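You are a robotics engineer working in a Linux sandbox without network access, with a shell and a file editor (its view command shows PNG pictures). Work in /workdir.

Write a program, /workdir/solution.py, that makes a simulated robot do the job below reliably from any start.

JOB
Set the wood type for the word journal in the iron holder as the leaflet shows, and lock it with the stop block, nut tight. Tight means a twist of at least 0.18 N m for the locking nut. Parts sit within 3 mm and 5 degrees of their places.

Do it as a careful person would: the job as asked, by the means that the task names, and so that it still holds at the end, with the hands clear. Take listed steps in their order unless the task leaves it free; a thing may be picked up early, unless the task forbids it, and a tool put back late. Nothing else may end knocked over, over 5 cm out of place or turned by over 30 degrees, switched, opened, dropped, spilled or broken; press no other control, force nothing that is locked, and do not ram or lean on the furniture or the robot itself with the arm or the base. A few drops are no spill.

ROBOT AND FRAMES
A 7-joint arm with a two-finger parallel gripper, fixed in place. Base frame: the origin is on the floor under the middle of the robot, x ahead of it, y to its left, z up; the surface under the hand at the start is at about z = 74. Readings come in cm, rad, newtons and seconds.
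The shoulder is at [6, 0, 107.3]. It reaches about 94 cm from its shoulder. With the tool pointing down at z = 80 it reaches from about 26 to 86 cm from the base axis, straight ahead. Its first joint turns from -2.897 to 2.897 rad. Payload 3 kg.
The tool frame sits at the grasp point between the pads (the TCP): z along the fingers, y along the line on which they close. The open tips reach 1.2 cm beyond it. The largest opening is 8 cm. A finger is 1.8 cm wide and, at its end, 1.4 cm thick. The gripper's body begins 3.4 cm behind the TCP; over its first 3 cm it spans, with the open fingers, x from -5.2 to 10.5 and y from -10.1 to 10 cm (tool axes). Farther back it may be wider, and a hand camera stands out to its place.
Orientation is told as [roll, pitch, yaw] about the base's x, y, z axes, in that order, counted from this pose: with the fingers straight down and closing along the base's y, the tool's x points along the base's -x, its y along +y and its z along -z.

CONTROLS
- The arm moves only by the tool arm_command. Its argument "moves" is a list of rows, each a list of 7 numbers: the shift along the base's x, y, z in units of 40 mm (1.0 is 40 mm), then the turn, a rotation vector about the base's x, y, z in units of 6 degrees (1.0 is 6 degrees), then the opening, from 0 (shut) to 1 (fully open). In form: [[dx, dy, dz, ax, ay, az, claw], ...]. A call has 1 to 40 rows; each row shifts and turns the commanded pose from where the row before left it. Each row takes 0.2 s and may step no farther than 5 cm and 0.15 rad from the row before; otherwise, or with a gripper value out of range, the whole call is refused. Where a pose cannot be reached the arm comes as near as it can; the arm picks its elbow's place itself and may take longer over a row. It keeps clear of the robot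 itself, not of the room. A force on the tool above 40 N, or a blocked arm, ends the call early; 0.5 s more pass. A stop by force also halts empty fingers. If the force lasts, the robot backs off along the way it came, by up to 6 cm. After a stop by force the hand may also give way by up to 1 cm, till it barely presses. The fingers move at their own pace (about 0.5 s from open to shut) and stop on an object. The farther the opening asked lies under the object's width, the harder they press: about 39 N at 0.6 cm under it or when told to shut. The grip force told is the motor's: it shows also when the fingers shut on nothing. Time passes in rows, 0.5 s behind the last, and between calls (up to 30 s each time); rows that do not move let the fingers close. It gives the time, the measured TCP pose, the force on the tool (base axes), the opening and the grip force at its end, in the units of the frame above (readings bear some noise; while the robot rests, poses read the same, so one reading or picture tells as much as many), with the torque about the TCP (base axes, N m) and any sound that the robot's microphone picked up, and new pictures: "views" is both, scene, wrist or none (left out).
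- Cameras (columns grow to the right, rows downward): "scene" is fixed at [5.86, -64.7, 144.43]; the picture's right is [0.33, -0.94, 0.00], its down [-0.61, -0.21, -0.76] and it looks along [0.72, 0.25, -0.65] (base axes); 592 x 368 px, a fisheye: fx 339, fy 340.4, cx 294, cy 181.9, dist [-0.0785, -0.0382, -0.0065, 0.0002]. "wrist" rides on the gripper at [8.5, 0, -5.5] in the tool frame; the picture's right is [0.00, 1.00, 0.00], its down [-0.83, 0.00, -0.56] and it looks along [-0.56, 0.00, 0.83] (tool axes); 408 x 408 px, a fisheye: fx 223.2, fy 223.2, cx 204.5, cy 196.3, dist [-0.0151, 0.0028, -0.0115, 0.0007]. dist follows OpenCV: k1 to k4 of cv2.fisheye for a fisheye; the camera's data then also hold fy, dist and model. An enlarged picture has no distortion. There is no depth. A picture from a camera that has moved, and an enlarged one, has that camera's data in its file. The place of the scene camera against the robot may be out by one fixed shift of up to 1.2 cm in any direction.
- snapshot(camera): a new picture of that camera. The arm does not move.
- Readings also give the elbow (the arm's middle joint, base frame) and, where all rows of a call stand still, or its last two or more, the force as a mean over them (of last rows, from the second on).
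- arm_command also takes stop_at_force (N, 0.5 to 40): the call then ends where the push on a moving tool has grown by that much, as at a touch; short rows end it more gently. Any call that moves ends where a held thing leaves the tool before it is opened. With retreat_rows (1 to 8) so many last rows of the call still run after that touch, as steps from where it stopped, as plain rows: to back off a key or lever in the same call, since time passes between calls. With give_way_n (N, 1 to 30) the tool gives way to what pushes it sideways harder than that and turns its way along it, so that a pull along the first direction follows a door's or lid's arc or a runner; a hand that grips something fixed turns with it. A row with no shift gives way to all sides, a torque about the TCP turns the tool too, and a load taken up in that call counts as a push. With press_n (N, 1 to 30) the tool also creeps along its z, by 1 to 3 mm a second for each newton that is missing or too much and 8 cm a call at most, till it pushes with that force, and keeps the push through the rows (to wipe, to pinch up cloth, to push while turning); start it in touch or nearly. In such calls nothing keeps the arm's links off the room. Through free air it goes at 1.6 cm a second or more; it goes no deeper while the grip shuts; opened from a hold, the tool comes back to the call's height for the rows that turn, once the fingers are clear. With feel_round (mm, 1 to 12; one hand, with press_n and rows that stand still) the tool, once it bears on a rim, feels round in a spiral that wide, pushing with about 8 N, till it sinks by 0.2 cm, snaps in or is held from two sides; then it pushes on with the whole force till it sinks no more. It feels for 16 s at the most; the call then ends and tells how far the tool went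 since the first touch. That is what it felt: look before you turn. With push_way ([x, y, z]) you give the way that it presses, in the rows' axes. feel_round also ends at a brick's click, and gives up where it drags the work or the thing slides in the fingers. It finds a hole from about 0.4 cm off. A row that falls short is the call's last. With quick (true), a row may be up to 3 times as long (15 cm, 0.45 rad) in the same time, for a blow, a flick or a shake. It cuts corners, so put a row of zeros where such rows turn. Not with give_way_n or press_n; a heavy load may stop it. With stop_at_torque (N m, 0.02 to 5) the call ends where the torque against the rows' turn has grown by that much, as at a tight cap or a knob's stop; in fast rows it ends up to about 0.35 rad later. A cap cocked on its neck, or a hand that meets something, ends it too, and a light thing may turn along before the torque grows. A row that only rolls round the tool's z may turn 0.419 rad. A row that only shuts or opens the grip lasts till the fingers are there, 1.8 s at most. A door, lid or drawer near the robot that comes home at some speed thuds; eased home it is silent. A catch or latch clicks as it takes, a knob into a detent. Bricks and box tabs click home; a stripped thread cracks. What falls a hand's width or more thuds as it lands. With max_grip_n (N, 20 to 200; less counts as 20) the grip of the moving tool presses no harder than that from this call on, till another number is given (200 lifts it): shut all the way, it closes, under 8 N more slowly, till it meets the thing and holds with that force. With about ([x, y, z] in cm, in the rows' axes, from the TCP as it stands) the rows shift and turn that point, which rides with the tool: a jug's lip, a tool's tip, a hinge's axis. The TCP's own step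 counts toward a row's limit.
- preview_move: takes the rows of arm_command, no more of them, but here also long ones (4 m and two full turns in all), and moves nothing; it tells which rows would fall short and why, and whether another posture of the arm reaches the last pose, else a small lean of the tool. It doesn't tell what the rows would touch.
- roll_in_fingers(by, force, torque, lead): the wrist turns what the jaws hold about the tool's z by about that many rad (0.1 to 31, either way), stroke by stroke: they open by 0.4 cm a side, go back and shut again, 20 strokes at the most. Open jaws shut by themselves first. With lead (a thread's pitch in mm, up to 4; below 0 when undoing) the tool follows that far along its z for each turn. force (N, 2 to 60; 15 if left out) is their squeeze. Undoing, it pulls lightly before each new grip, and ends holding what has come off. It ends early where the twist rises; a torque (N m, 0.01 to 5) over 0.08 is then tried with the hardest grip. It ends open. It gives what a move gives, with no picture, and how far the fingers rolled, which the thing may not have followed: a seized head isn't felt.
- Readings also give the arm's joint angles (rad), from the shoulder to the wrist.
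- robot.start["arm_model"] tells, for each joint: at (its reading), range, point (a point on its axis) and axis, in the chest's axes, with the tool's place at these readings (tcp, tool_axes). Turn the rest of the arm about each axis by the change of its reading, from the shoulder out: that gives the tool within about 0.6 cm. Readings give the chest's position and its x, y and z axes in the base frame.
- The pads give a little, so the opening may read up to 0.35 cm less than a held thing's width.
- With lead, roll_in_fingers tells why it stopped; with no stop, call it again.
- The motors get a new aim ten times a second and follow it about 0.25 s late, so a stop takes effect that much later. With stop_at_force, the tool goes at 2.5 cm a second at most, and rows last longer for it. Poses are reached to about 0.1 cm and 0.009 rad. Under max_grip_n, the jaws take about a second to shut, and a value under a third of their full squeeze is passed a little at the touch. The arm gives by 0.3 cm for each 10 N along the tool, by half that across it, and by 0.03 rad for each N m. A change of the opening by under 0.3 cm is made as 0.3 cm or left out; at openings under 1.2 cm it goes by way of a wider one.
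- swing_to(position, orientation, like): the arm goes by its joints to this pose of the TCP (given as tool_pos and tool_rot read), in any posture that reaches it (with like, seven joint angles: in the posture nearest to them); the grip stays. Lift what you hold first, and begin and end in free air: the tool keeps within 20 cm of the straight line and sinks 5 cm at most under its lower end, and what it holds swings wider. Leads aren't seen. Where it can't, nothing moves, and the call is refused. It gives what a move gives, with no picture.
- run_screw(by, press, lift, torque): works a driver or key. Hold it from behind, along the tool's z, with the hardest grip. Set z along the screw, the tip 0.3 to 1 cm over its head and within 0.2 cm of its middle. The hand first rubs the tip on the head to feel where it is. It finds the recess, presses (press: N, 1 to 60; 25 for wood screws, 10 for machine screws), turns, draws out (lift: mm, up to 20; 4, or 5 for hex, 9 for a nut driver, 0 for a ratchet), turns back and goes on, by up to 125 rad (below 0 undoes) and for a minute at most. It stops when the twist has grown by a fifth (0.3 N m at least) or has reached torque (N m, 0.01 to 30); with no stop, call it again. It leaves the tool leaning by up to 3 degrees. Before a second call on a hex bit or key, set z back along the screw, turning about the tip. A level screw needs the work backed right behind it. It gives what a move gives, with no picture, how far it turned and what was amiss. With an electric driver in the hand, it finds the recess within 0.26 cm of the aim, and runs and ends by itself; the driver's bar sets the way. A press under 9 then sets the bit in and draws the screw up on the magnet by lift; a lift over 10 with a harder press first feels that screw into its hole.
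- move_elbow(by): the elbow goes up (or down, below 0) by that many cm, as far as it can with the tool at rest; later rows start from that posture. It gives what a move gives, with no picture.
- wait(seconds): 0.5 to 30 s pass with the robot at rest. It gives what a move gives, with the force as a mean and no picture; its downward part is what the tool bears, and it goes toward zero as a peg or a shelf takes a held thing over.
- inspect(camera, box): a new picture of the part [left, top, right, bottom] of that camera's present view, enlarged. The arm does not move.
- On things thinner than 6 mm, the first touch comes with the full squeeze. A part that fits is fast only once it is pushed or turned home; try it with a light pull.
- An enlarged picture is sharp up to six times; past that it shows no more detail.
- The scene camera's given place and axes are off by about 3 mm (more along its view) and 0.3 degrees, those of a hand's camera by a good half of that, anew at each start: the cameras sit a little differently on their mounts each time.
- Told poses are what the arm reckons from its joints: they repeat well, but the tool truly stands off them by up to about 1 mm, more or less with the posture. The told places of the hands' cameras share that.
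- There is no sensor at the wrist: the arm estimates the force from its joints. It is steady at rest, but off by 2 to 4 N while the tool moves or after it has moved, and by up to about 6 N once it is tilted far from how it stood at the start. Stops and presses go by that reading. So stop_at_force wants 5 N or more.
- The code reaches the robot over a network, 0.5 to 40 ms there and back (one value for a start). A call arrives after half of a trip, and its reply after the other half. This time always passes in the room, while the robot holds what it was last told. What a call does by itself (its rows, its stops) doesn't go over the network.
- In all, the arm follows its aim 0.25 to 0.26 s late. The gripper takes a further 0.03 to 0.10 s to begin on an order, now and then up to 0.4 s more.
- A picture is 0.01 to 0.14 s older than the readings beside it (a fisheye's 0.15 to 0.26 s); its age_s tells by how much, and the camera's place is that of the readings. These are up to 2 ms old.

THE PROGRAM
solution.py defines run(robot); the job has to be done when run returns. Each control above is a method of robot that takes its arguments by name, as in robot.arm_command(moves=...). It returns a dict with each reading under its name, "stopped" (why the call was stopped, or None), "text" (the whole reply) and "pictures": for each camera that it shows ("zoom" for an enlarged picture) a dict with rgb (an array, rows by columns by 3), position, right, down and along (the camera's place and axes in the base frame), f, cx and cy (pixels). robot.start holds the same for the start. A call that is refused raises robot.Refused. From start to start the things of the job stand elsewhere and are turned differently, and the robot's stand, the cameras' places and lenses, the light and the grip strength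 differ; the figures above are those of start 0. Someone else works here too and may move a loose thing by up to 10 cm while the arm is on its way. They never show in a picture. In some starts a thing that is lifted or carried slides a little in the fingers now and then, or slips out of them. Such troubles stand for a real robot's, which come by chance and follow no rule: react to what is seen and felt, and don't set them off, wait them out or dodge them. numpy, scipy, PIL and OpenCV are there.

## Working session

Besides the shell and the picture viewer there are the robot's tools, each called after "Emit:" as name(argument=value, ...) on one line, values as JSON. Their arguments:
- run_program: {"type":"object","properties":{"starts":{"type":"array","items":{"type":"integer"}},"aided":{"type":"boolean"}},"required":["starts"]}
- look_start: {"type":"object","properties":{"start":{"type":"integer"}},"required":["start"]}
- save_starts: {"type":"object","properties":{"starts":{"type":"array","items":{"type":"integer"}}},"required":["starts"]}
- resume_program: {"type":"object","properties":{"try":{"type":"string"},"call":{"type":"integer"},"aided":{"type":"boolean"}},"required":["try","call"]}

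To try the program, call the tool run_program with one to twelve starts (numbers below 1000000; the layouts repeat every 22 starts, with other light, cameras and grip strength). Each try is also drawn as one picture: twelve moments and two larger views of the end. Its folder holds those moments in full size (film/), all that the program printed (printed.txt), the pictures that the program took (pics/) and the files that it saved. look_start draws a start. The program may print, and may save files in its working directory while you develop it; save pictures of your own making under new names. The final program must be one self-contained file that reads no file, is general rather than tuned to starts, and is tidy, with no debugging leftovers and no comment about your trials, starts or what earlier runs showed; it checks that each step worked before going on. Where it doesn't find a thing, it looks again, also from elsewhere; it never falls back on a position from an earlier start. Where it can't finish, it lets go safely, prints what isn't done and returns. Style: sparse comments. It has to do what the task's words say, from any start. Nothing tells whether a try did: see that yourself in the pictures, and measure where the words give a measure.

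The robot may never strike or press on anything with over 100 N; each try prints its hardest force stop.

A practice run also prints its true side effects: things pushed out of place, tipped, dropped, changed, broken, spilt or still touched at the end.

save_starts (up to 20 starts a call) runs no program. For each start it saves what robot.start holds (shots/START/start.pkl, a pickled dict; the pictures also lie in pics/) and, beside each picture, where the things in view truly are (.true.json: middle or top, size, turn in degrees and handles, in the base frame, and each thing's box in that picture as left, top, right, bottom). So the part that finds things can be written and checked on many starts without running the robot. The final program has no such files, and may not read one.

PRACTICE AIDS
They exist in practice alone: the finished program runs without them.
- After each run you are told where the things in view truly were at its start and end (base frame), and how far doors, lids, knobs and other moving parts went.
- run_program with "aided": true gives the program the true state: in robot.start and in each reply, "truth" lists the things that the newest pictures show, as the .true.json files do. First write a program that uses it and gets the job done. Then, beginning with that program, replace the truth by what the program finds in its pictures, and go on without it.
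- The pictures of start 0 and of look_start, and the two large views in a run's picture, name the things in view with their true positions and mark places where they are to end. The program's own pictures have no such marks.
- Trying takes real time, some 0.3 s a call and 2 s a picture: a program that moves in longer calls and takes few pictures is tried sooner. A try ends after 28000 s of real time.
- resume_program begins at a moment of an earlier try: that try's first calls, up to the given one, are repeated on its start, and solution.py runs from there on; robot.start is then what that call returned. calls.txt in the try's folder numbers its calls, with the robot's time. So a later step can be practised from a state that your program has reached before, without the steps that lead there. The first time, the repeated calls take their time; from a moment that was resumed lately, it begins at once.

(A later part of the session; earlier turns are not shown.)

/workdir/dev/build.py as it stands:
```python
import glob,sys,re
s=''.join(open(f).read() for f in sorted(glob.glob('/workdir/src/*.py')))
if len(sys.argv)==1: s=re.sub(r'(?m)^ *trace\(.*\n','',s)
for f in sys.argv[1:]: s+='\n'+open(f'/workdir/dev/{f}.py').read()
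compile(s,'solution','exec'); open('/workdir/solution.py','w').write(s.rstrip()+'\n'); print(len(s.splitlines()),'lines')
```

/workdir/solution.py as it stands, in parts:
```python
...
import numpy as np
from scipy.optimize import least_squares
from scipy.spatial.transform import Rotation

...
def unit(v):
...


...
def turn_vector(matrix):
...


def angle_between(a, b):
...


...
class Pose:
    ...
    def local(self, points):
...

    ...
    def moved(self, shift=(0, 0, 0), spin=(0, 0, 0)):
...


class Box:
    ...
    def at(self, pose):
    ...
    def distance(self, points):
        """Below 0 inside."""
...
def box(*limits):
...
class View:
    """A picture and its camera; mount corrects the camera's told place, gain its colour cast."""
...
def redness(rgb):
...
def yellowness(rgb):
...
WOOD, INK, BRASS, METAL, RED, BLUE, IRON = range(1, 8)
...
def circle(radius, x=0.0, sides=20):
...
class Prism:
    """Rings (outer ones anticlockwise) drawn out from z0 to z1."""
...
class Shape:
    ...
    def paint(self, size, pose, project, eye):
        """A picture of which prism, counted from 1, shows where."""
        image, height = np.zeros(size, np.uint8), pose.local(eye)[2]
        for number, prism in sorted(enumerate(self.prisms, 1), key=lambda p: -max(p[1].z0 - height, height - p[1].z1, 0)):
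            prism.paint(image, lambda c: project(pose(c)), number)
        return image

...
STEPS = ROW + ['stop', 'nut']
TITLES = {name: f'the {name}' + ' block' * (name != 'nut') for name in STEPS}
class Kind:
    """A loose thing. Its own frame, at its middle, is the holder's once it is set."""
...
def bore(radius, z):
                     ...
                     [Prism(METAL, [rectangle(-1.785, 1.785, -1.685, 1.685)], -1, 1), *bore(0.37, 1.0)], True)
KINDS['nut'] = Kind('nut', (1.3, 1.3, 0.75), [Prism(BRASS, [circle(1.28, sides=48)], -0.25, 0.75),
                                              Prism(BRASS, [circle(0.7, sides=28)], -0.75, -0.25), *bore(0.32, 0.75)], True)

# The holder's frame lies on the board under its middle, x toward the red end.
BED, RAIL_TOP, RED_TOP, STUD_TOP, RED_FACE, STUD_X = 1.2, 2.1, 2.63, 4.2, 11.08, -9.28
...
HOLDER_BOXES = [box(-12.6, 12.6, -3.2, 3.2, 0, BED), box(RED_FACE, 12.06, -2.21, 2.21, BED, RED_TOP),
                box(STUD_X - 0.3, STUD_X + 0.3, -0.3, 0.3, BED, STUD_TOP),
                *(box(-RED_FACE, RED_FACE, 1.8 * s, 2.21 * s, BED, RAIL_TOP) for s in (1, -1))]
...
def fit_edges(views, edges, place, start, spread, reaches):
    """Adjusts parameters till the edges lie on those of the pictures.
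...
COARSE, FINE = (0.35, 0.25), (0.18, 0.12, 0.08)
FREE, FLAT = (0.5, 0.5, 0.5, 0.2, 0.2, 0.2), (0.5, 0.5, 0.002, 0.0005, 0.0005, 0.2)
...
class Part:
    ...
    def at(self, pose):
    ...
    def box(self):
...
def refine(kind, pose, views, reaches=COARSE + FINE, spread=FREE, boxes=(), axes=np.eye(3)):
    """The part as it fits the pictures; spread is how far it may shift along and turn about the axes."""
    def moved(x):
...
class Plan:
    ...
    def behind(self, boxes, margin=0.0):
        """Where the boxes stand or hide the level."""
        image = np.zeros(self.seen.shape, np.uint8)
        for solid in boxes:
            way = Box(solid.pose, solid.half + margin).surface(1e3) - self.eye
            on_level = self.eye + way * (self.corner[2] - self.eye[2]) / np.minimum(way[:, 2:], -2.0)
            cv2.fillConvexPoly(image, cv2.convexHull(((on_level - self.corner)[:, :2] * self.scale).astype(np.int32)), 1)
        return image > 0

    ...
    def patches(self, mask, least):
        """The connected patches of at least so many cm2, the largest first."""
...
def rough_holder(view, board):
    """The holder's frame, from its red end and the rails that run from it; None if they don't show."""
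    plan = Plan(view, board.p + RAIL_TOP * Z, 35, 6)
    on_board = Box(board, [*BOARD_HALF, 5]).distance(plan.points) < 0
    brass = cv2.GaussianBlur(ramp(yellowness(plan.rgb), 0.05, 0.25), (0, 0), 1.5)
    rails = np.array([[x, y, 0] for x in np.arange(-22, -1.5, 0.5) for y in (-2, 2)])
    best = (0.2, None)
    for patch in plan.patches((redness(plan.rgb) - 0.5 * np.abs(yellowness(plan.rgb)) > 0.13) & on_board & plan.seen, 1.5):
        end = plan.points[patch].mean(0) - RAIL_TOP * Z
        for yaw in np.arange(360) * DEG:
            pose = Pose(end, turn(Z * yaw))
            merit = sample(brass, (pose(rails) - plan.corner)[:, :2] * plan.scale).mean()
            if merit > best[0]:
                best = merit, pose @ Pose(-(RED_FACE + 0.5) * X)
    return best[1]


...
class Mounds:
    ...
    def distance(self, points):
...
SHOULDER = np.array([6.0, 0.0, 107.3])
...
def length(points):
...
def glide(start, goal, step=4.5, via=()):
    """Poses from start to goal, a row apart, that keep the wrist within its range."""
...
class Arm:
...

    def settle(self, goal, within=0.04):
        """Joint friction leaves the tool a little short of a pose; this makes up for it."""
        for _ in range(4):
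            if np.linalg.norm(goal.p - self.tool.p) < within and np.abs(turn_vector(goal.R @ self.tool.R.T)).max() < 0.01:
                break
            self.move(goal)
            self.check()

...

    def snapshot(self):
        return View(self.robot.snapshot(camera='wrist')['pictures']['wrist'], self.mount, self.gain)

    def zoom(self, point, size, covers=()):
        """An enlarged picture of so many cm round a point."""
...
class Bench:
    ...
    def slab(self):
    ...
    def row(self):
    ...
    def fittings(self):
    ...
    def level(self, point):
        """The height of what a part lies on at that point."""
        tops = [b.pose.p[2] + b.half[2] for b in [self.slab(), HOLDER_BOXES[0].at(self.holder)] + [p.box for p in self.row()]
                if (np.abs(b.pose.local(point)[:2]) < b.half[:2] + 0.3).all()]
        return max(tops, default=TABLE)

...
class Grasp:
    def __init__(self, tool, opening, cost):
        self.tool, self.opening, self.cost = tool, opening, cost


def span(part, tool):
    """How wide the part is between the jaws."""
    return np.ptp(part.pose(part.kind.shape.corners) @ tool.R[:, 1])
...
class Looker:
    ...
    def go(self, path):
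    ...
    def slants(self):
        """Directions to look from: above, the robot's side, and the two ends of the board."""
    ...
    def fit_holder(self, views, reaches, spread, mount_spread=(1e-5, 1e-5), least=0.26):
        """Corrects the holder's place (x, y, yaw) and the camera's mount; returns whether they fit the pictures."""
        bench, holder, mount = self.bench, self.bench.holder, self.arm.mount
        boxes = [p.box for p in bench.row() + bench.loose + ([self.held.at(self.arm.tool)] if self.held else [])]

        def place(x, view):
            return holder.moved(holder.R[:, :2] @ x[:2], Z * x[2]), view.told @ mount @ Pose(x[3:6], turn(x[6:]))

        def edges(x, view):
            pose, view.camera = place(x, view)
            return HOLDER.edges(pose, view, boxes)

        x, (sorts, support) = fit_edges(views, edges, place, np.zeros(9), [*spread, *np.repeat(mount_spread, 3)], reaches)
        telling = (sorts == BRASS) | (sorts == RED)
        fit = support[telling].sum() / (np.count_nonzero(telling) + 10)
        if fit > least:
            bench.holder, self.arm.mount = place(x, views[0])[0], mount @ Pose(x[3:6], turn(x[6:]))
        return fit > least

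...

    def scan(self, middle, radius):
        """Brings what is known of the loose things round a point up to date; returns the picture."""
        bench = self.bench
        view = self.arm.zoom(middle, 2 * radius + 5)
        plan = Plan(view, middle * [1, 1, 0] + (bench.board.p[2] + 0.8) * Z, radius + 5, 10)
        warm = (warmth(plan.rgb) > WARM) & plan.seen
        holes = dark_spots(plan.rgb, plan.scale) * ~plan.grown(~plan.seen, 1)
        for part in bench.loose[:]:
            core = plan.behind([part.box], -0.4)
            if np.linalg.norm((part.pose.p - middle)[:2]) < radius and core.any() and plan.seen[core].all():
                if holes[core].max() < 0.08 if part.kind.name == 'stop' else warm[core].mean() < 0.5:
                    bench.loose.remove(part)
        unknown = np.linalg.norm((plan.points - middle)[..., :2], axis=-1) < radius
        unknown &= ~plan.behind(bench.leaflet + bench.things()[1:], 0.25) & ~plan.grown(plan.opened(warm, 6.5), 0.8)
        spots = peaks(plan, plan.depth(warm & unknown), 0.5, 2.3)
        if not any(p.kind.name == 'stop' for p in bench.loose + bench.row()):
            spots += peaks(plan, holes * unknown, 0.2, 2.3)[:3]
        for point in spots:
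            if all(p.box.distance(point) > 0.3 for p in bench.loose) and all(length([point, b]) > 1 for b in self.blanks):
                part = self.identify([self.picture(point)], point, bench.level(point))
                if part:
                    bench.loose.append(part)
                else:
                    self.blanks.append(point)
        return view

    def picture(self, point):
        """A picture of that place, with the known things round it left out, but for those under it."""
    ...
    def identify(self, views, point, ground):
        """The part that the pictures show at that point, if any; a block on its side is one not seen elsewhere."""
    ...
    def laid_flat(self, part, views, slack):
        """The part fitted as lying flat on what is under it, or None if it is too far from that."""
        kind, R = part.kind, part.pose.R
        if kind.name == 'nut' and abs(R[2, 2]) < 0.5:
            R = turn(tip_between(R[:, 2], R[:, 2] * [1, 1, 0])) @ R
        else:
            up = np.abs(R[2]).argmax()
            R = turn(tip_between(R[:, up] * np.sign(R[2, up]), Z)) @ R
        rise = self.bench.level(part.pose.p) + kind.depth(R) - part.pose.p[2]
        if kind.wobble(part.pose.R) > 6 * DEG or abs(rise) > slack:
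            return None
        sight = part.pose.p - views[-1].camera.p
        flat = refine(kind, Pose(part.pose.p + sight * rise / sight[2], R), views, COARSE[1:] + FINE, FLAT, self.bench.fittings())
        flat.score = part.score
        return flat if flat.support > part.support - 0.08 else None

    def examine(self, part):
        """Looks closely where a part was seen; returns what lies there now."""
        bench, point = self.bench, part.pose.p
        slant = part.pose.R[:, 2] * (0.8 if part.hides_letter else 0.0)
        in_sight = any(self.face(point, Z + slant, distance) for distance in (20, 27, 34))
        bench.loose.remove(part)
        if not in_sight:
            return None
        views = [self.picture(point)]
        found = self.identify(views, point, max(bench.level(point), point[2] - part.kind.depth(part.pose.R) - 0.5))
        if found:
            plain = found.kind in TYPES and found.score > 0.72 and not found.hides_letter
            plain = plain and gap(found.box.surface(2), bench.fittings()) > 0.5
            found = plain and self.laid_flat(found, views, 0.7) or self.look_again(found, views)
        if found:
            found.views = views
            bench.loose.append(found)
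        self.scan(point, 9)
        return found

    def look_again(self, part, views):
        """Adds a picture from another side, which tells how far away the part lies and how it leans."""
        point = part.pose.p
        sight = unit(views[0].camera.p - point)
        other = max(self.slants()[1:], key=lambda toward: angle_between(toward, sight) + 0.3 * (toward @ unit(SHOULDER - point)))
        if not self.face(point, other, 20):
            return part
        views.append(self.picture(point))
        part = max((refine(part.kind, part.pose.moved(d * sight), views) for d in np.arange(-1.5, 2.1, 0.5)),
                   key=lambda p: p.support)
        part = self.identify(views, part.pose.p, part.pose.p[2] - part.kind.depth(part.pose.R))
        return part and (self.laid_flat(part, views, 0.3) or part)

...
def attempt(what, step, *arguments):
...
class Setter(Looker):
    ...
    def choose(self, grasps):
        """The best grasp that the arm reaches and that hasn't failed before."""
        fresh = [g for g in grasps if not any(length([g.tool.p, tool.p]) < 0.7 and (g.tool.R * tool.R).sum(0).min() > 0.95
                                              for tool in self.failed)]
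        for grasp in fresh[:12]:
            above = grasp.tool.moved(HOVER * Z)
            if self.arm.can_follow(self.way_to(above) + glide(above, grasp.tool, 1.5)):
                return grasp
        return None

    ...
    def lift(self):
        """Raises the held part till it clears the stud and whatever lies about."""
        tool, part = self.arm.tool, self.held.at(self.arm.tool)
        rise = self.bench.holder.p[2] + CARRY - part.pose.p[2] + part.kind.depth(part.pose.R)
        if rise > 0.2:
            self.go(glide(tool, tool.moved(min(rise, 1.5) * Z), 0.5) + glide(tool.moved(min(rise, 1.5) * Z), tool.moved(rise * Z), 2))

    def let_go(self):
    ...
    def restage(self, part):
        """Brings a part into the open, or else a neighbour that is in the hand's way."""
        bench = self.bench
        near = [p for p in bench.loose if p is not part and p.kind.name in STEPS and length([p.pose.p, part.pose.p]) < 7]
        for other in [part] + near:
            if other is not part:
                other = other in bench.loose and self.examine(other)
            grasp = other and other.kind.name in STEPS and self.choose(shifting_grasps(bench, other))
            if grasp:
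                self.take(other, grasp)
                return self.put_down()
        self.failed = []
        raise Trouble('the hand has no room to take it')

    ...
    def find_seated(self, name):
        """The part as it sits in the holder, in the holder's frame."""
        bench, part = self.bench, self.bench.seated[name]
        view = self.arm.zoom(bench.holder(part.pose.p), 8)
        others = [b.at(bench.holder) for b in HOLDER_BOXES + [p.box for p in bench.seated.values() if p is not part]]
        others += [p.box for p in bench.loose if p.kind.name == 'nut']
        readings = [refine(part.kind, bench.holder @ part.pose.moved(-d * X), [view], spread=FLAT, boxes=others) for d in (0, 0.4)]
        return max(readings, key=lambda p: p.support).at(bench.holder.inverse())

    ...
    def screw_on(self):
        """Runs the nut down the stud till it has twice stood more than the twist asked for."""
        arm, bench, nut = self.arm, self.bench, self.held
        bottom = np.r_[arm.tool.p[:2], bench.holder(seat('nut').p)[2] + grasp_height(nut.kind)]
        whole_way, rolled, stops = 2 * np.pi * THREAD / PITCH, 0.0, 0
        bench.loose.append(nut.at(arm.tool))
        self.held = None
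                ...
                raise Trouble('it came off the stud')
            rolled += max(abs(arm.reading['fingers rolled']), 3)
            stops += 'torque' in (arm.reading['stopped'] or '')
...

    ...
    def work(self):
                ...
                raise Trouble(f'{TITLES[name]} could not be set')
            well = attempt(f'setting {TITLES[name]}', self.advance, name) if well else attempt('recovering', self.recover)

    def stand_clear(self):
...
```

```bash
cd /workdir && python3 - <<'E'
import glob
files=sorted(glob.glob('/workdir/src/*.py'))
def sub(a,b):
    hits=[f for f in files if a in open(f).read()]
    assert len(hits)==1 and open(hits[0]).read().count(a)==1,(a,hits)
    s=open(hits[0]).read(); open(hits[0],'w').write(s.replace(a,b))
sub("from scipy.optimize import least_squares\n","")
sub('''    def snapshot(self):
        return View(self.robot.snapshot(camera='wrist')['pictures']['wrist'], self.mount, self.gain)

''','')
sub('''        for number, prism in sorted(enumerate(self.prisms, 1), key=lambda p: -max(p[1].z0 - height, height - p[1].z1, 0)):
''','''        far_first = sorted(enumerate(self.prisms, 1), key=lambda p: -max(p[1].z0 - height, height - p[1].z1, 0))
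        for number, prism in far_first:
''')
sub('''KINDS['nut'] = Kind('nut', (1.3, 1.3, 0.75), [Prism(BRASS, [circle(1.28, sides=48)], -0.25, 0.75),
                                              Prism(BRASS, [circle(0.7, sides=28)], -0.75, -0.25), *bore(0.32, 0.75)], True)
''','''KINDS['nut'] = Kind('nut', (1.3, 1.3, 0.75),
                    [Prism(BRASS, [circle(1.28, sides=48)], -0.25, 0.75),
                     Prism(BRASS, [circle(0.7, sides=28)], -0.75, -0.25), *bore(0.32, 0.75)], True)
''')
sub('''            cv2.fillConvexPoly(image, cv2.convexHull(((on_level - self.corner)[:, :2] * self.scale).astype(np.int32)), 1)
''','''            corners = (on_level - self.corner)[:, :2] * self.scale
            cv2.fillConvexPoly(image, cv2.convexHull(corners.astype(np.int32)), 1)
''')
sub('''    best = (0.2, None)
    for patch in plan.patches((redness(plan.rgb) - 0.5 * np.abs(yellowness(plan.rgb)) > 0.13) & on_board & plan.seen, 1.5):
''','''    red = redness(plan.rgb) - 0.5 * np.abs(yellowness(plan.rgb)) > 0.13
    best = (0.2, None)
    for patch in plan.patches(red & on_board & plan.seen, 1.5):
''')
sub('''    def settle(self, goal, within=0.04):''','''    def settle(self, goal):''')
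sub('''            if np.linalg.norm(goal.p - self.tool.p) < within and np.abs(turn_vector(goal.R @ self.tool.R.T)).max() < 0.01:
''','''            if length([goal.p, self.tool.p]) < 0.04 and np.abs(turn_vector(goal.R @ self.tool.R.T)).max() < 0.01:
''')
sub('''        tops = [b.pose.p[2] + b.half[2] for b in [self.slab(), HOLDER_BOXES[0].at(self.holder)] + [p.box for p in self.row()]
                if (np.abs(b.pose.local(point)[:2]) < b.half[:2] + 0.3).all()]
''','''        bases = [self.slab(), HOLDER_BOXES[0].at(self.holder)] + [p.box for p in self.row()]
        tops = [b.pose.p[2] + b.half[2] for b in bases if (np.abs(b.pose.local(point)[:2]) < b.half[:2] + 0.3).all()]
''')
sub('''        x, (sorts, support) = fit_edges(views, edges, place, np.zeros(9), [*spread, *np.repeat(mount_spread, 3)], reaches)
''','''        spread = [*spread, *np.repeat(mount_spread, 3)]
        x, (sorts, support) = fit_edges(views, edges, place, np.zeros(9), spread, reaches)
''')
sub('''            if all(p.box.distance(point) > 0.3 for p in bench.loose) and all(length([point, b]) > 1 for b in self.blanks):
                part = self.identify([self.picture(point)], point, bench.level(point))
                if part:
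                    bench.loose.append(part)
                else:
                    self.blanks.append(point)
''','''            if any(p.box.distance(point) < 0.3 for p in bench.loose) or any(length([point, b]) < 1 for b in self.blanks):
                continue
            part = self.identify([self.picture(point)], point, bench.level(point))
            if part:
                bench.loose.append(part)
            else:
                self.blanks.append(point)
'''.replace("            if any(p.box.distance(point) < 0.3 for p in bench.loose) or any(length([point, b]) < 1 for b in self.blanks):\n                continue\n",
"            if any(p.box.distance(point) < 0.3 for p in bench.loose):\n                continue\n            if any(length([point, blank]) < 1 for blank in self.blanks):\n                continue\n"))
sub('''        flat = refine(kind, Pose(part.pose.p + sight * rise / sight[2], R), views, COARSE[1:] + FINE, FLAT, self.bench.fittings())
''','''        pose = Pose(part.pose.p + sight * rise / sight[2], R)
        flat = refine(kind, pose, views, COARSE[1:] + FINE, FLAT, self.bench.fittings())
''')
sub('''        sight = unit(views[0].camera.p - point)
        other = max(self.slants()[1:], key=lambda toward: angle_between(toward, sight) + 0.3 * (toward @ unit(SHOULDER - point)))
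''','''        sight, home = unit(views[0].camera.p - point), unit(SHOULDER - point)
        other = max(self.slants()[1:], key=lambda toward: angle_between(toward, sight) + 0.3 * (toward @ home))
''')
sub('''        fresh = [g for g in grasps if not any(length([g.tool.p, tool.p]) < 0.7 and (g.tool.R * tool.R).sum(0).min() > 0.95
                                              for tool in self.failed)]
''','''        fresh = [g for g in grasps if not any(g.is_like(tool) for tool in self.failed)]
''')
sub('''        self.tool, self.opening, self.cost = tool, opening, cost
''','''        self.tool, self.opening, self.cost = tool, opening, cost

    def is_like(self, tool):
        return length([self.tool.p, tool.p]) < 0.7 and (self.tool.R * tool.R).sum(0).min() > 0.95
''')
sub('''            self.go(glide(tool, tool.moved(min(rise, 1.5) * Z), 0.5) + glide(tool.moved(min(rise, 1.5) * Z), tool.moved(rise * Z), 2))
''','''            free = tool.moved(min(rise, 1.5) * Z)
            self.go(glide(tool, free, 0.5) + glide(free, tool.moved(rise * Z), 2))
''')
sub('''        near = [p for p in bench.loose if p is not part and p.kind.name in STEPS and length([p.pose.p, part.pose.p]) < 7]
''','''        near = [p for p in bench.loose if p is not part and p.kind.name in STEPS and part.box.distance(p.pose.p) < 5.5]
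''')
sub('''        readings = [refine(part.kind, bench.holder @ part.pose.moved(-d * X), [view], spread=FLAT, boxes=others) for d in (0, 0.4)]
''','''        readings = [refine(part.kind, bench.holder @ part.pose.moved(-back * X), [view], spread=FLAT, boxes=others)
                    for back in (0, 0.4)]
''')
sub('''            well = attempt(f'setting {TITLES[name]}', self.advance, name) if well else attempt('recovering', self.recover)
''','''            if well:
                well = attempt(f'setting {TITLES[name]}', self.advance, name)
            else:
                well = attempt('recovering', self.recover)
''')
sub("rolled += max(abs(arm.reading['fingers rolled']), 3)","rolled += max(abs(arm.reading.get('fingers rolled', 0)), 3)")
sub("    def scan(self, middle, radius):","    def scan(self, middle, radius, sure=None):")
sub("        for part in bench.loose[:]:\n","        for part in [p for p in bench.loose if p is not sure]:\n")
sub("self.scan(point, 9)","self.scan(point, 9, sure=found)")
E
python3 dev/build.py; awk 'length>120{print FILENAME":"FNR": "length": "$0}' solution.py; python3 dev/build.py debug
```

```text
1749 lines
1814 lines
```

Emit:
run_program(starts=[111,112,113,114,115,116,117,118,119,120,121])

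```text
start 111: the program ran to its end; ended at 691 s after 406 calls; force stops 0; side effects: none; picture: runs/028_start111/film.png
truly, at the start (base frame, cm): letter j block middle [80.3, -22.2, 75.2], turned 30.0 degrees; letter o block middle [60.8, 34.6, 76.1], turned 167.0 degrees; letter u block middle [63.3, -35.1, 75.2], turned 41.0 degrees; letter r block middle [78.3, 31.7, 75.2], turned -5.0 degrees; letter n block middle [78.1, -12.6, 75.7], turned 30.0 degrees; letter a block middle [54.8, 26.9, 76.1], turned 25.0 degrees; letter l block middle [78.4, -4.8, 75.2], turned 83.0 degrees; flower block middle [53.4, -17.0, 76.1], turned 10.0 degrees; stop block middle [75.9, 19.1, 75.9], turned 67.0 degrees; locking nut middle [69.0, 3.4, 75.6], turned -46.0 degrees; letter e block middle [63.5, -16.5, 76.1], turned -90.0 degrees; iron type holder middle [62.5, 3.5, 77.0], turned -90.0 degrees; blue project board middle [64.5, 3.5, 74.4], turned -90.0 degrees
truly, at the end (base frame, cm): letter j block middle [62.5, -6.9, 77.3], turned -90.0 degrees; letter o block middle [62.5, -4.9, 77.3], turned 90.0 degrees; letter u block middle [62.5, -2.5, 77.3], turned -90.0 degrees; letter r block middle [62.4, -0.2, 77.3], turned -90.0 degrees; letter n block middle [62.4, 2.2, 77.3], turned -90.0 degrees; letter a block middle [62.5, 4.8, 77.3], turned -90.0 degrees; letter l block middle [62.4, 7.1, 77.3], turned -90.0 degrees; flower block middle [62.4, 9.4, 77.3], turned 90.0 degrees; stop block middle [62.4, 12.7, 77.1], turned 90.0 degrees; locking nut middle [62.4, 12.8, 78.8], turned -2.0 degrees; iron type holder middle [62.5, 3.5, 77.0], turned -90.0 degrees; letter t block middle [63.5, 23.5, 76.1], turned -90.0 degrees; blue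 project board middle [64.5, 3.5, 74.4], turned -90.0 degrees; type leaflet middle [91.5, 3.5, 87.3], turned -90.0 degrees; letter e block middle [63.5, -16.5, 76.1], turned -90.0 degrees
While setting the J block: it no longer lies where it was seen.
While setting the N block: stopped in row 8: the held thing left the tool; the commanded pose is now the measured one.
The type is set and locked.

start 112: the program ran to its end; ended at 692 s after 402 calls; force stops 0; side effects: none; picture: runs/028_start112/film.png
truly, at the start (base frame, cm): letter j block middle [66.1, -22.8, 76.1], turned -172.0 degrees; letter o block middle [65.3, 28.0, 76.1], turned -54.0 degrees; letter u block middle [68.6, -28.1, 76.1], turned 94.0 degrees; letter r block middle [81.4, 30.7, 75.2], turned 73.0 degrees; letter n block middle [74.1, -5.1, 76.1], turned 69.0 degrees; letter a block middle [64.7, 34.4, 76.1], turned -98.0 degrees; letter l block middle [70.8, 14.6, 76.1], turned -58.0 degrees; flower block middle [58.3, -28.8, 76.1], turned -2.0 degrees; stop block middle [77.9, 7.6, 75.5], turned 93.0 degrees; locking nut middle [75.3, 1.4, 75.6], turned -91.0 degrees; letter e block middle [63.5, -16.5, 76.1], turned -90.0 degrees; brown muslin middle [56.0, -48.3, 76.6], its own corners [[53.9, -48.8, 74.1], [57.5, -56.0, 74.8], [53.3, -42.5, 79.5], [59.1, -36.4, 74.1]], 13% lying open; iron type holder middle [62.5, 3.5, 77.0], turned -90.0 degrees; blue project board middle [64.5, 3.5, 74.4], turned -90.0 degrees
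truly, at the end (base frame, cm): letter j block middle [62.5, -6.8, 77.3], turned -90.0 degrees; letter o block middle [62.5, -4.9, 77.3], turned -90.0 degrees; letter u block middle [62.4, -2.5, 77.3], turned -90.0 degrees; letter r block middle [62.5, -0.2, 77.3], turned -90.0 degrees; letter n block middle [62.5, 2.2, 77.3], turned -90.0 degrees; letter a block middle [62.5, 4.8, 77.3], turned -90.0 degrees; letter l block middle [62.4, 7.1, 77.3], turned -90.0 degrees; flower block middle [62.4, 9.5, 77.3], turned 90.0 degrees; stop block middle [62.5, 12.8, 77.1], turned 90.0 degrees; locking nut middle [62.4, 12.8, 78.8], turned -48.0 degrees; iron type holder middle [62.4, 3.5, 77.0], turned -90.0 degrees; letter t block middle [63.5, 23.5, 76.1], turned -90.0 degrees; blue project board middle [64.5, 3.5, 74.4], turned -90.0 degrees; type leaflet middle [90.9, 1.6, 87.3], turned -90.0 degrees; letter e block middle [63.5, -16.5, 76.1], turned -90.0 degrees
While setting the flower block: stopped in row 12: the held thing left the tool; the commanded pose is now the measured one.
The type is set and locked.

start 113: the program ran to its end; ended at 698 s after 393 calls; force stops 0; side effects: none; picture: runs/028_start113/film.png
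truly, at the start (base frame, cm): letter j block middle [68.2, 43.6, 76.1], turned -72.0 degrees; letter o block middle [17.4, 69.7, 76.1], turned -121.0 degrees; letter u block middle [70.3, 26.5, 75.2], turned -52.0 degrees; letter r block middle [24.8, 82.2, 76.1], turned -51.0 degrees; letter n block middle [67.5, 50.3, 75.2], turned -122.0 degrees; letter a block middle [22.1, 62.9, 76.1], turned -60.0 degrees; letter l block middle [37.3, 69.1, 76.1], turned -93.0 degrees; flower block middle [60.1, 24.1, 75.8], turned 70.0 degrees; stop block middle [41.8, 76.0, 75.0], turned -48.0 degrees; locking nut middle [49.9, 63.8, 75.6], turned -78.0 degrees; letter e block middle [56.6, 40.3, 76.1], turned -45.0 degrees; iron type holder middle [41.7, 53.7, 77.0], turned -45.0 degrees; blue project board middle [43.1, 55.2, 74.4], turned -45.0 degrees
truly, at the end (base frame, cm): letter j block middle [49.0, 46.4, 77.3], turned -45.0 degrees; letter o block middle [47.7, 47.7, 77.3], turned -45.0 degrees; letter u block middle [46.0, 49.5, 77.3], turned -45.0 degrees; letter r block middle [44.3, 51.1, 77.3], turned -45.0 degrees; letter n block middle [42.6, 52.8, 77.3], turned -45.0 degrees; letter a block middle [40.8, 54.6, 77.3], turned -45.0 degrees; letter l block middle [39.2, 56.2, 77.3], turned -45.0 degrees; flower block middle [37.5, 57.9, 77.3], turned -45.0 degrees; stop block middle [35.1, 60.2, 77.1], turned 135.0 degrees; locking nut middle [35.1, 60.3, 78.8], turned -45.0 degrees; iron type holder middle [41.7, 53.7, 77.0], turned -45.0 degrees; letter t block middle [28.3, 68.6, 76.1], turned -45.0 degrees; blue project board middle [43.1, 55.1, 74.4], turned -45.0 degrees; type leaflet middle [62.2, 74.2, 87.3], turned -45.0 degrees
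While setting the O block: the fingers did not get it.
The type is set and locked.

start 114: the program ran to its end; ended at 767 s after 435 calls; force stops 0; side effects: none; picture: runs/028_start114/film.png
truly, at the start (base frame, cm): letter j block middle [80.7, -0.8, 75.2], turned -94.0 degrees; letter o block middle [57.5, 61.1, 76.1], turned 54.0 degrees; letter u block middle [65.8, -9.5, 75.2], turned -18.0 degrees; letter r block middle [71.9, 60.1, 76.1], turned -103.0 degrees; letter n block middle [74.8, 10.5, 76.1], turned -173.0 degrees; letter a block middle [54.9, 55.4, 76.1], turned -166.0 degrees; letter l block middle [79.5, 26.9, 75.2], turned -175.0 degrees; flower block middle [56.9, -3.4, 76.1], turned -148.0 degrees; stop block middle [70.2, 39.5, 75.9], turned 98.0 degrees; locking nut middle [75.8, 21.8, 75.6], turned -90.0 degrees; brown muslin middle [56.0, -23.3, 76.6], its own corners [[53.9, -23.8, 74.1], [57.5, -31.0, 74.8], [53.3, -17.4, 79.5], [59.1, -11.4, 74.1]], 13% lying open
truly, at the end (base frame, cm): letter j block middle [62.5, 18.1, 77.3], turned -90.0 degrees; letter o block middle [62.5, 20.1, 77.3], turned -90.0 degrees; letter u block middle [62.5, 22.5, 77.3], turned -90.0 degrees; letter r block middle [62.5, 24.8, 77.3], turned -90.0 degrees; letter n block middle [62.4, 27.2, 77.3], turned -90.0 degrees; letter a block middle [62.4, 29.8, 77.3], turned -90.0 degrees; letter l block middle [62.4, 32.1, 77.3], turned -90.0 degrees; flower block middle [62.5, 34.4, 77.3], turned -90.0 degrees; stop block middle [62.5, 37.7, 77.1], turned 90.0 degrees; locking nut middle [62.4, 37.8, 78.8], turned -46.0 degrees; iron type holder middle [62.5, 28.5, 77.0], turned -90.0 degrees; letter t block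 middle [63.5, 48.5, 76.1], turned -90.0 degrees; blue project board middle [64.5, 28.5, 74.4], turned -90.0 degrees; type leaflet middle [91.5, 28.5, 87.3], turned -90.0 degrees; letter e block middle [63.5, 8.5, 76.1], turned -90.0 degrees
While setting the O block: stopped in row 8: the held thing left the tool; the commanded pose is now the measured one.
While setting the L block: stopped in row 7: the held thing left the tool; the commanded pose is now the measured one.
The type is set and locked.

start 115: the program ran to its end; ended at 765 s after 403 calls; force stops 0; side effects: none; picture: runs/028_start115/film.png
truly, at the start (base frame, cm): letter j block middle [61.5, 30.8, 76.1], turned 116.0 degrees; letter o block middle [18.4, 72.7, 75.6], turned -156.0 degrees; letter u block middle [75.9, 43.1, 75.2], turned -150.0 degrees; letter r block middle [36.2, 77.5, 76.1], turned 57.0 degrees; letter n block middle [48.5, 66.6, 76.1], turned 122.0 degrees; letter a block middle [27.7, 74.8, 76.1], turned 94.0 degrees; letter l block middle [43.1, 64.0, 76.1], turned -139.0 degrees; flower block middle [45.7, 19.3, 75.2], turned -140.0 degrees; stop block middle [53.0, 57.2, 75.9], turned -144.0 degrees; locking nut middle [41.2, 72.9, 75.6], turned -8.0 degrees
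truly, at the end (base frame, cm): letter j block middle [52.5, 42.8, 77.3], turned -45.0 degrees; letter o block middle [51.2, 44.2, 77.3], turned 135.0 degrees; letter u block middle [49.5, 45.9, 77.3], turned -45.0 degrees; letter r block middle [47.8, 47.6, 77.3], turned -45.0 degrees; letter n block middle [46.1, 49.2, 77.3], turned -45.0 degrees; letter a block middle [44.3, 51.1, 77.3], turned -45.0 degrees; letter l block middle [42.7, 52.7, 77.3], turned -45.0 degrees; flower block middle [41.0, 54.4, 77.3], turned -45.0 degrees; stop block middle [38.6, 56.8, 77.1], turned -45.0 degrees; locking nut middle [38.6, 56.7, 78.8], turned 68.0 degrees; iron type holder middle [45.2, 50.1, 77.0], turned -45.0 degrees; letter t block middle [31.8, 65.0, 76.1], turned -45.0 degrees; blue project board middle [46.7, 51.6, 74.4], turned -45.0 degrees; type leaflet middle [65.2, 69.3, 87.3], turned -44.0 degrees; letter e block middle [60.1, 36.8, 76.1], turned -45.0 degrees
The type is set and locked.

start 116: the program ran to its end; ended at 927 s after 598 calls; force stops 0; side effects: none; picture: runs/028_start116/film.png
truly, at the start (base frame, cm): letter j block middle [76.7, -19.6, 75.2], turned 33.0 degrees; letter o block middle [62.0, 49.1, 76.1], turned -147.0 degrees; letter u block middle [68.1, -12.5, 76.1], turned 70.0 degrees; letter r block middle [68.2, 55.3, 75.2], turned -108.0 degrees; letter n block middle [78.9, 2.9, 75.3], turned 70.0 degrees; letter a block middle [56.5, 39.3, 76.1], turned -99.0 degrees; letter l block middle [75.5, 38.5, 76.1], turned 130.0 degrees; flower block middle [49.6, -0.9, 75.2], turned -20.0 degrees; stop block middle [75.8, 29.4, 75.9], turned 127.0 degrees; locking nut middle [71.0, 3.1, 75.6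], turned 58.0 degrees; letter t block middle [63.5, 38.5, 76.1], turned -90.0 degrees; iron type holder middle [62.5, 18.5, 77.0], turned -90.0 degrees; blue project board middle [64.5, 18.5, 74.4], turned -90.0 degrees
truly, at the end (base frame, cm): letter j block middle [62.5, 8.2, 77.3], turned -90.0 degrees; letter o block middle [62.5, 10.1, 77.3], turned -90.0 degrees; letter u block middle [62.5, 12.5, 77.3], turned -90.0 degrees; letter r block middle [62.5, 14.9, 77.3], turned -90.0 degrees; letter n block middle [62.5, 17.2, 77.3], turned -90.0 degrees; letter a block middle [62.5, 19.8, 77.3], turned -90.0 degrees; letter l block middle [62.5, 22.1, 77.3], turned -90.0 degrees; flower block middle [62.5, 24.5, 77.3], turned 90.0 degrees; stop block middle [62.5, 27.8, 77.1], turned 90.0 degrees; locking nut middle [62.5, 27.8, 78.8], turned 42.0 degrees; iron type holder middle [62.5, 18.5, 77.0], turned -90.0 degrees; letter t block middle [63.5, 38.5, 76.1], turned -90.0 degrees; blue project board middle [64.5, 18.5, 74.4], turned -90.0 degrees; type leaflet middle [90.8, 19.0, 87.3], turned -88.0 degrees; letter e block middle [63.5, -1.5, 76.1], turned -90.0 degrees
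While setting the U block: stopped in row 9: the held thing left the tool; the commanded pose is now the measured one.
While setting the stop block: stopped in row 5: the held thing left the tool; the commanded pose is now the measured one.
While setting the nut: stopped in row 6: the held thing left the tool; the commanded pose is now the measured one.
While recovering: the flower block is not in its place.
While setting the nut: the holder is not where it was.
While setting the nut: the fingers did not get it.
The type is set and locked.

start 117: the program ran to its end; ended at 718 s after 438 calls; force stops 0; side effects: none; picture: runs/028_start117/film.png
truly, at the start (base frame, cm): letter j block middle [72.3, 26.2, 76.1], turned 58.0 degrees; letter o block middle [26.0, 64.6, 76.1], turned 116.0 degrees; letter u block middle [85.3, 31.4, 75.2], turned -87.0 degrees; letter r block middle [33.9, 71.9, 76.1], turned -102.0 degrees; letter n block middle [62.4, 44.6, 76.1], turned 97.0 degrees; letter a block middle [30.4, 55.9, 76.1], turned -70.0 degrees; letter l block middle [45.6, 63.3, 76.1], turned 114.0 degrees; flower block middle [65.3, 17.9, 76.1], turned 86.0 degrees; stop block middle [69.0, 46.9, 75.8], turned 109.0 degrees; locking nut middle [51.8, 57.8, 75.6], turned -61.0 degrees; letter e block middle [63.6, 33.2, 76.1], turned -45.0 degrees; brown muslin middle [80.8, 5.4, 76.6], its own corners [[79.7, 3.6, 74.1], [87.4, 1.0, 74.8], [74.8, 7.7, 79.5], [74.6, 16.1, 74.1]], 13% lying open
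truly, at the end (base frame, cm): letter j block middle [56.1, 39.4, 77.3], turned -45.0 degrees; letter o block middle [54.7, 40.7, 77.3], turned 135.0 degrees; letter u block middle [53.0, 42.4, 77.3], turned -45.0 degrees; letter r block middle [51.4, 44.1, 77.3], turned -45.0 degrees; letter n block middle [49.6, 45.7, 77.3], turned -45.0 degrees; letter a block middle [47.8, 47.5, 77.3], turned -45.0 degrees; letter l block middle [46.2, 49.2, 77.3], turned -45.0 degrees; flower block middle [44.5, 50.8, 77.3], turned 135.0 degrees; stop block middle [42.2, 53.2, 77.1], turned -45.0 degrees; locking nut middle [42.1, 53.2, 78.8], turned -49.0 degrees; letter t block middle [35.4, 61.5, 76.1], turned -45.0 degrees; iron type holder middle [48.7, 46.6, 77.0], turned -45.0 degrees; blue project board middle [50.2, 48.1, 74.4], turned -45.0 degrees; type leaflet middle [70.4, 65.1, 87.3], turned -43.0 degrees; letter e block middle [63.6, 33.2, 76.1], turned -45.0 degrees
While setting the O block: the fingers did not get it.
While setting the flower block: stopped in row 7: the held thing left the tool; the commanded pose is now the measured one.
The type is set and locked.

start 118: the program ran to its end; ended at 641 s after 366 calls; force stops 0; side effects: none; picture: runs/028_start118/film.png
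truly, at the start (base frame, cm): letter j block middle [80.0, 2.3, 75.2], turned -111.0 degrees; letter o block middle [60.3, 66.3, 75.2], turned -19.0 degrees; letter u block middle [65.5, -8.4, 75.2], turned -81.0 degrees; letter r block middle [71.0, 60.2, 76.1], turned 47.0 degrees; letter n block middle [78.5, 11.2, 75.2], turned 155.0 degrees; letter a block middle [62.7, 53.2, 76.1], turned -42.0 degrees; letter l block middle [74.6, 33.9, 76.1], turned -1.0 degrees; flower block middle [56.9, -1.9, 76.1], turned -124.0 degrees; stop block middle [69.5, 40.1, 75.9], turned -126.0 degrees; locking nut middle [72.1, 17.9, 75.6], turned 13.0 degrees; letter e block middle [63.5, 8.5, 76.1], turned -90.0 degrees; brown muslin middle [56.0, -23.3, 76.6], its own corners [[53.9, -23.8, 74.1], [57.5, -31.0, 74.8], [53.3, -17.4, 79.5], [59.1, -11.4, 74.1]], 13% lying open
truly, at the end (base frame, cm): letter j block middle [62.5, 18.2, 77.3], turned -90.0 degrees; letter o block middle [62.5, 20.1, 77.3], turned 90.0 degrees; letter u block middle [62.5, 22.5, 77.3], turned -90.0 degrees; letter r block middle [62.4, 24.8, 77.3], turned -90.0 degrees; letter n block middle [62.5, 27.2, 77.3], turned -90.0 degrees; letter a block middle [62.4, 29.8, 77.3], turned -90.0 degrees; letter l block middle [62.4, 32.1, 77.3], turned -90.0 degrees; flower block middle [62.4, 34.5, 77.3], turned -90.0 degrees; stop block middle [62.4, 37.9, 77.1], turned -90.0 degrees; locking nut middle [62.4, 37.8, 78.8], turned -5.0 degrees; iron type holder middle [62.4, 28.5, 77.0], turned -90.0 degrees; letter t block middle [63.5, 48.5, 76.1], turned -90.0 degrees; blue project board middle [64.5, 28.5, 74.4], turned -90.0 degrees; type leaflet middle [91.5, 28.5, 87.3], turned -90.0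 degrees; letter e block middle [63.5, 8.5, 76.1], turned -90.0 degrees
The type is set and locked.

start 119: the program ran to its end; ended at 746 s after 447 calls; force stops 0; side effects: none; picture: runs/028_start119/film.png
truly, at the start (base frame, cm): letter j block middle [67.9, -34.6, 76.1], turned -173.0 degrees; letter o block middle [60.2, 25.5, 76.1], turned 47.0 degrees; letter u block middle [62.4, -46.3, 75.2], turned 21.0 degrees; letter r block middle [72.5, 27.1, 75.9], turned 23.0 degrees; letter n block middle [74.6, -28.0, 76.1], turned 151.0 degrees; letter a block middle [65.6, 30.5, 75.2], turned 83.0 degrees; letter l block middle [69.4, 4.5, 76.1], turned 125.0 degrees; flower block middle [58.9, -35.4, 76.1], turned -40.0 degrees; stop block middle [69.9, -8.7, 75.9], turned -48.0 degrees; locking nut middle [77.3, -4.1, 75.1], turned 152.0 degrees; letter t block middle [63.5, 13.5, 76.1], turned -90.0 degrees; iron type holder middle [62.5, -6.5, 77.0], turned -90.0 degrees; yellow t-shirt middle [59.3, 44.9, 77.2], its own corners (two of the hem, then the upper outer ends) [[51.4, 44.5, 74.1], [58.6, 45.3, 74.1], [64.2, 35.1, 74.1], [53.8, 52.6, 74.1]], the middle of its top edge [67.7, 42.7, 74.5], 20% lying open; blue project board middle [64.5, -6.5, 74.4], turned -90.0 degrees
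truly, at the end (base frame, cm): letter j block middle [62.5, -16.8, 77.3], turned -90.0 degrees; letter o block middle [62.5, -14.9, 77.3], turned 90.0 degrees; letter u block middle [62.5, -12.5, 77.3], turned -90.0 degrees; letter r block middle [62.4, -10.1, 77.3], turned -90.0 degrees; letter n block middle [62.5, -7.8, 77.3], turned -90.0 degrees; letter a block middle [62.4, -5.2, 77.3], turned -90.0 degrees; letter l block middle [62.5, -2.9, 77.3], turned -90.0 degrees; flower block middle [62.4, -0.5, 77.3], turned 90.0 degrees; stop block middle [62.4, 2.9, 77.1], turned -90.0 degrees; locking nut middle [62.4, 2.8, 78.8], turned -175.0 degrees; iron type holder middle [62.5, -6.5, 77.0], turned -90.0 degrees; letter t block middle [63.5, 13.5, 76.1], turned -90.0 degrees; blue project board middle [64.5, -6.5, 74.4], turned -90.0 degrees; type leaflet middle [90.5, -8.7, 87.3], turned -92.0 degrees; letter e block middle [63.5, -26.5, 76.1], turned -90.0 degrees
While setting the J block: it no longer lies where it was seen.
While setting the nut: the holder is not where it was.
While setting the nut: the holder is not where it was.
The type is set and locked.

start 120: the program ran to its end; ended at 758 s after 457 calls; force stops 0; side effects: none; picture: runs/028_start120/film.png
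truly, at the start (base frame, cm): letter j block middle [61.3, -29.0, 76.1], turned 17.0 degrees; letter o block middle [58.8, 19.3, 76.1], turned 176.0 degrees; letter u block middle [73.6, -33.5, 76.1], turned 67.0 degrees; letter r block middle [74.5, 30.0, 76.1], turned -101.0 degrees; letter n block middle [72.8, -3.9, 76.1], turned -31.0 degrees; letter a block middle [62.8, 33.4, 75.2], turned -92.0 degrees; letter l block middle [78.7, 14.3, 75.2], turned 99.0 degrees; flower block middle [51.9, -28.1, 75.9], turned 46.0 degrees; stop block middle [78.0, -22.7, 75.6], turned 27.0 degrees; locking nut middle [71.6, 10.5, 75.6], turned -51.0 degrees; letter t block middle [63.5, 18.5, 76.1], turned -90.0 degrees; iron type holder middle [62.5, -1.5, 77.0], turned -90.0 degrees; blue project board middle [64.5, -1.5, 74.4], turned -90.0 degrees
truly, at the end (base frame, cm): letter j block middle [62.5, -11.9, 77.3], turned -90.0 degrees; letter o block middle [62.5, -10.0, 77.3], turned -90.0 degrees; letter u block middle [62.5, -7.6, 77.3], turned -90.0 degrees; letter r block middle [62.5, -5.2, 77.3], turned -90.0 degrees; letter n block middle [62.5, -2.8, 77.3], turned -90.0 degrees; letter a block middle [62.5, -0.2, 77.3], turned -90.0 degrees; letter l block middle [62.5, 2.0, 77.3], turned -90.0 degrees; flower block middle [62.5, 4.4, 77.3], turned 90.0 degrees; stop block middle [62.5, 7.7, 77.1], turned 90.0 degrees; locking nut middle [62.5, 7.8, 78.8], turned -61.0 degrees; iron type holder middle [62.5, -1.6, 77.0], turned -90.0 degrees; letter t block middle [63.5, 18.5, 76.1], turned -90.0 degrees; blue project board middle [64.5, -1.5, 74.4], turned -90.0 degrees; type leaflet middle [91.5, -1.5, 87.3], turned -90.0 degrees; letter e block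 middle [63.5, -21.5, 76.1], turned -90.0 degrees
While setting the J block: stopped in row 12: the held thing left the tool; the commanded pose is now the measured one.
While setting the A block: stopped in row 7: the held thing left the tool; the commanded pose is now the measured one.
While setting the flower block: it no longer lies where it was seen.
The type is set and locked.

start 121: the program ran to its end; ended at 666 s after 377 calls; force stops 0; side effects: none; picture: runs/028_start121/film.png
truly, at the start (base frame, cm): letter j block middle [86.2, 30.5, 75.8], turned 149.0 degrees; letter o block middle [36.0, 65.8, 76.1], turned -27.0 degrees; letter u block middle [76.4, 16.8, 76.1], turned 132.0 degrees; letter r block middle [44.1, 65.4, 76.1], turned 82.0 degrees; letter n block middle [71.5, 38.8, 76.1], turned -168.0 degrees; letter a block middle [31.1, 54.2, 76.1], turned 128.0 degrees; letter l block middle [62.4, 48.8, 76.1], turned 79.0 degrees; flower block middle [63.2, 16.3, 75.7], turned -3.0 degrees; stop block middle [56.5, 59.9, 75.7], turned -121.0 degrees; locking nut middle [71.8, 47.2, 74.7], turned -132.0 degrees; iron type holder middle [55.9, 39.6, 77.0], turned -45.0 degrees; blue project board middle [57.3, 41.0, 74.4], turned -45.0 degrees; letter e block middle [70.7, 26.2, 76.1], turned -45.0 degrees; letter t block middle [42.4, 54.4, 76.1], turned -45.0 degrees
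truly, at the end (base frame, cm): letter j block middle [63.2, 32.3, 77.3], turned -45.0 degrees; letter o block middle [61.8, 33.7, 77.3], turned -45.0 degrees; letter u block middle [60.1, 35.4, 77.3], turned -45.0 degrees; letter r block middle [58.5, 37.0, 77.3], turned -45.0 degrees; letter n block middle [56.8, 38.7, 77.3], turned -45.0 degrees; letter a block middle [54.9, 40.5, 77.3], turned -45.0 degrees; letter l block middle [53.3, 42.1, 77.3], turned -45.0 degrees; flower block middle [51.7, 43.8, 77.3], turned 135.0 degrees; stop block middle [49.3, 46.2, 77.1], turned -46.0 degrees; locking nut middle [49.3, 46.2, 78.8], turned -94.0 degrees; iron type holder middle [55.9, 39.6, 77.0], turned -45.0 degrees; letter t block middle [42.4, 54.4, 76.1], turned -45.0 degrees; blue project board middle [57.3, 41.0, 74.4], turned -45.0 degrees; type leaflet middle [75.5, 61.1, 87.3], turned -45.0 degrees; letter e block middle [70.7, 26.2, 76.1], turned -45.0 degrees
The type is set and locked.
```

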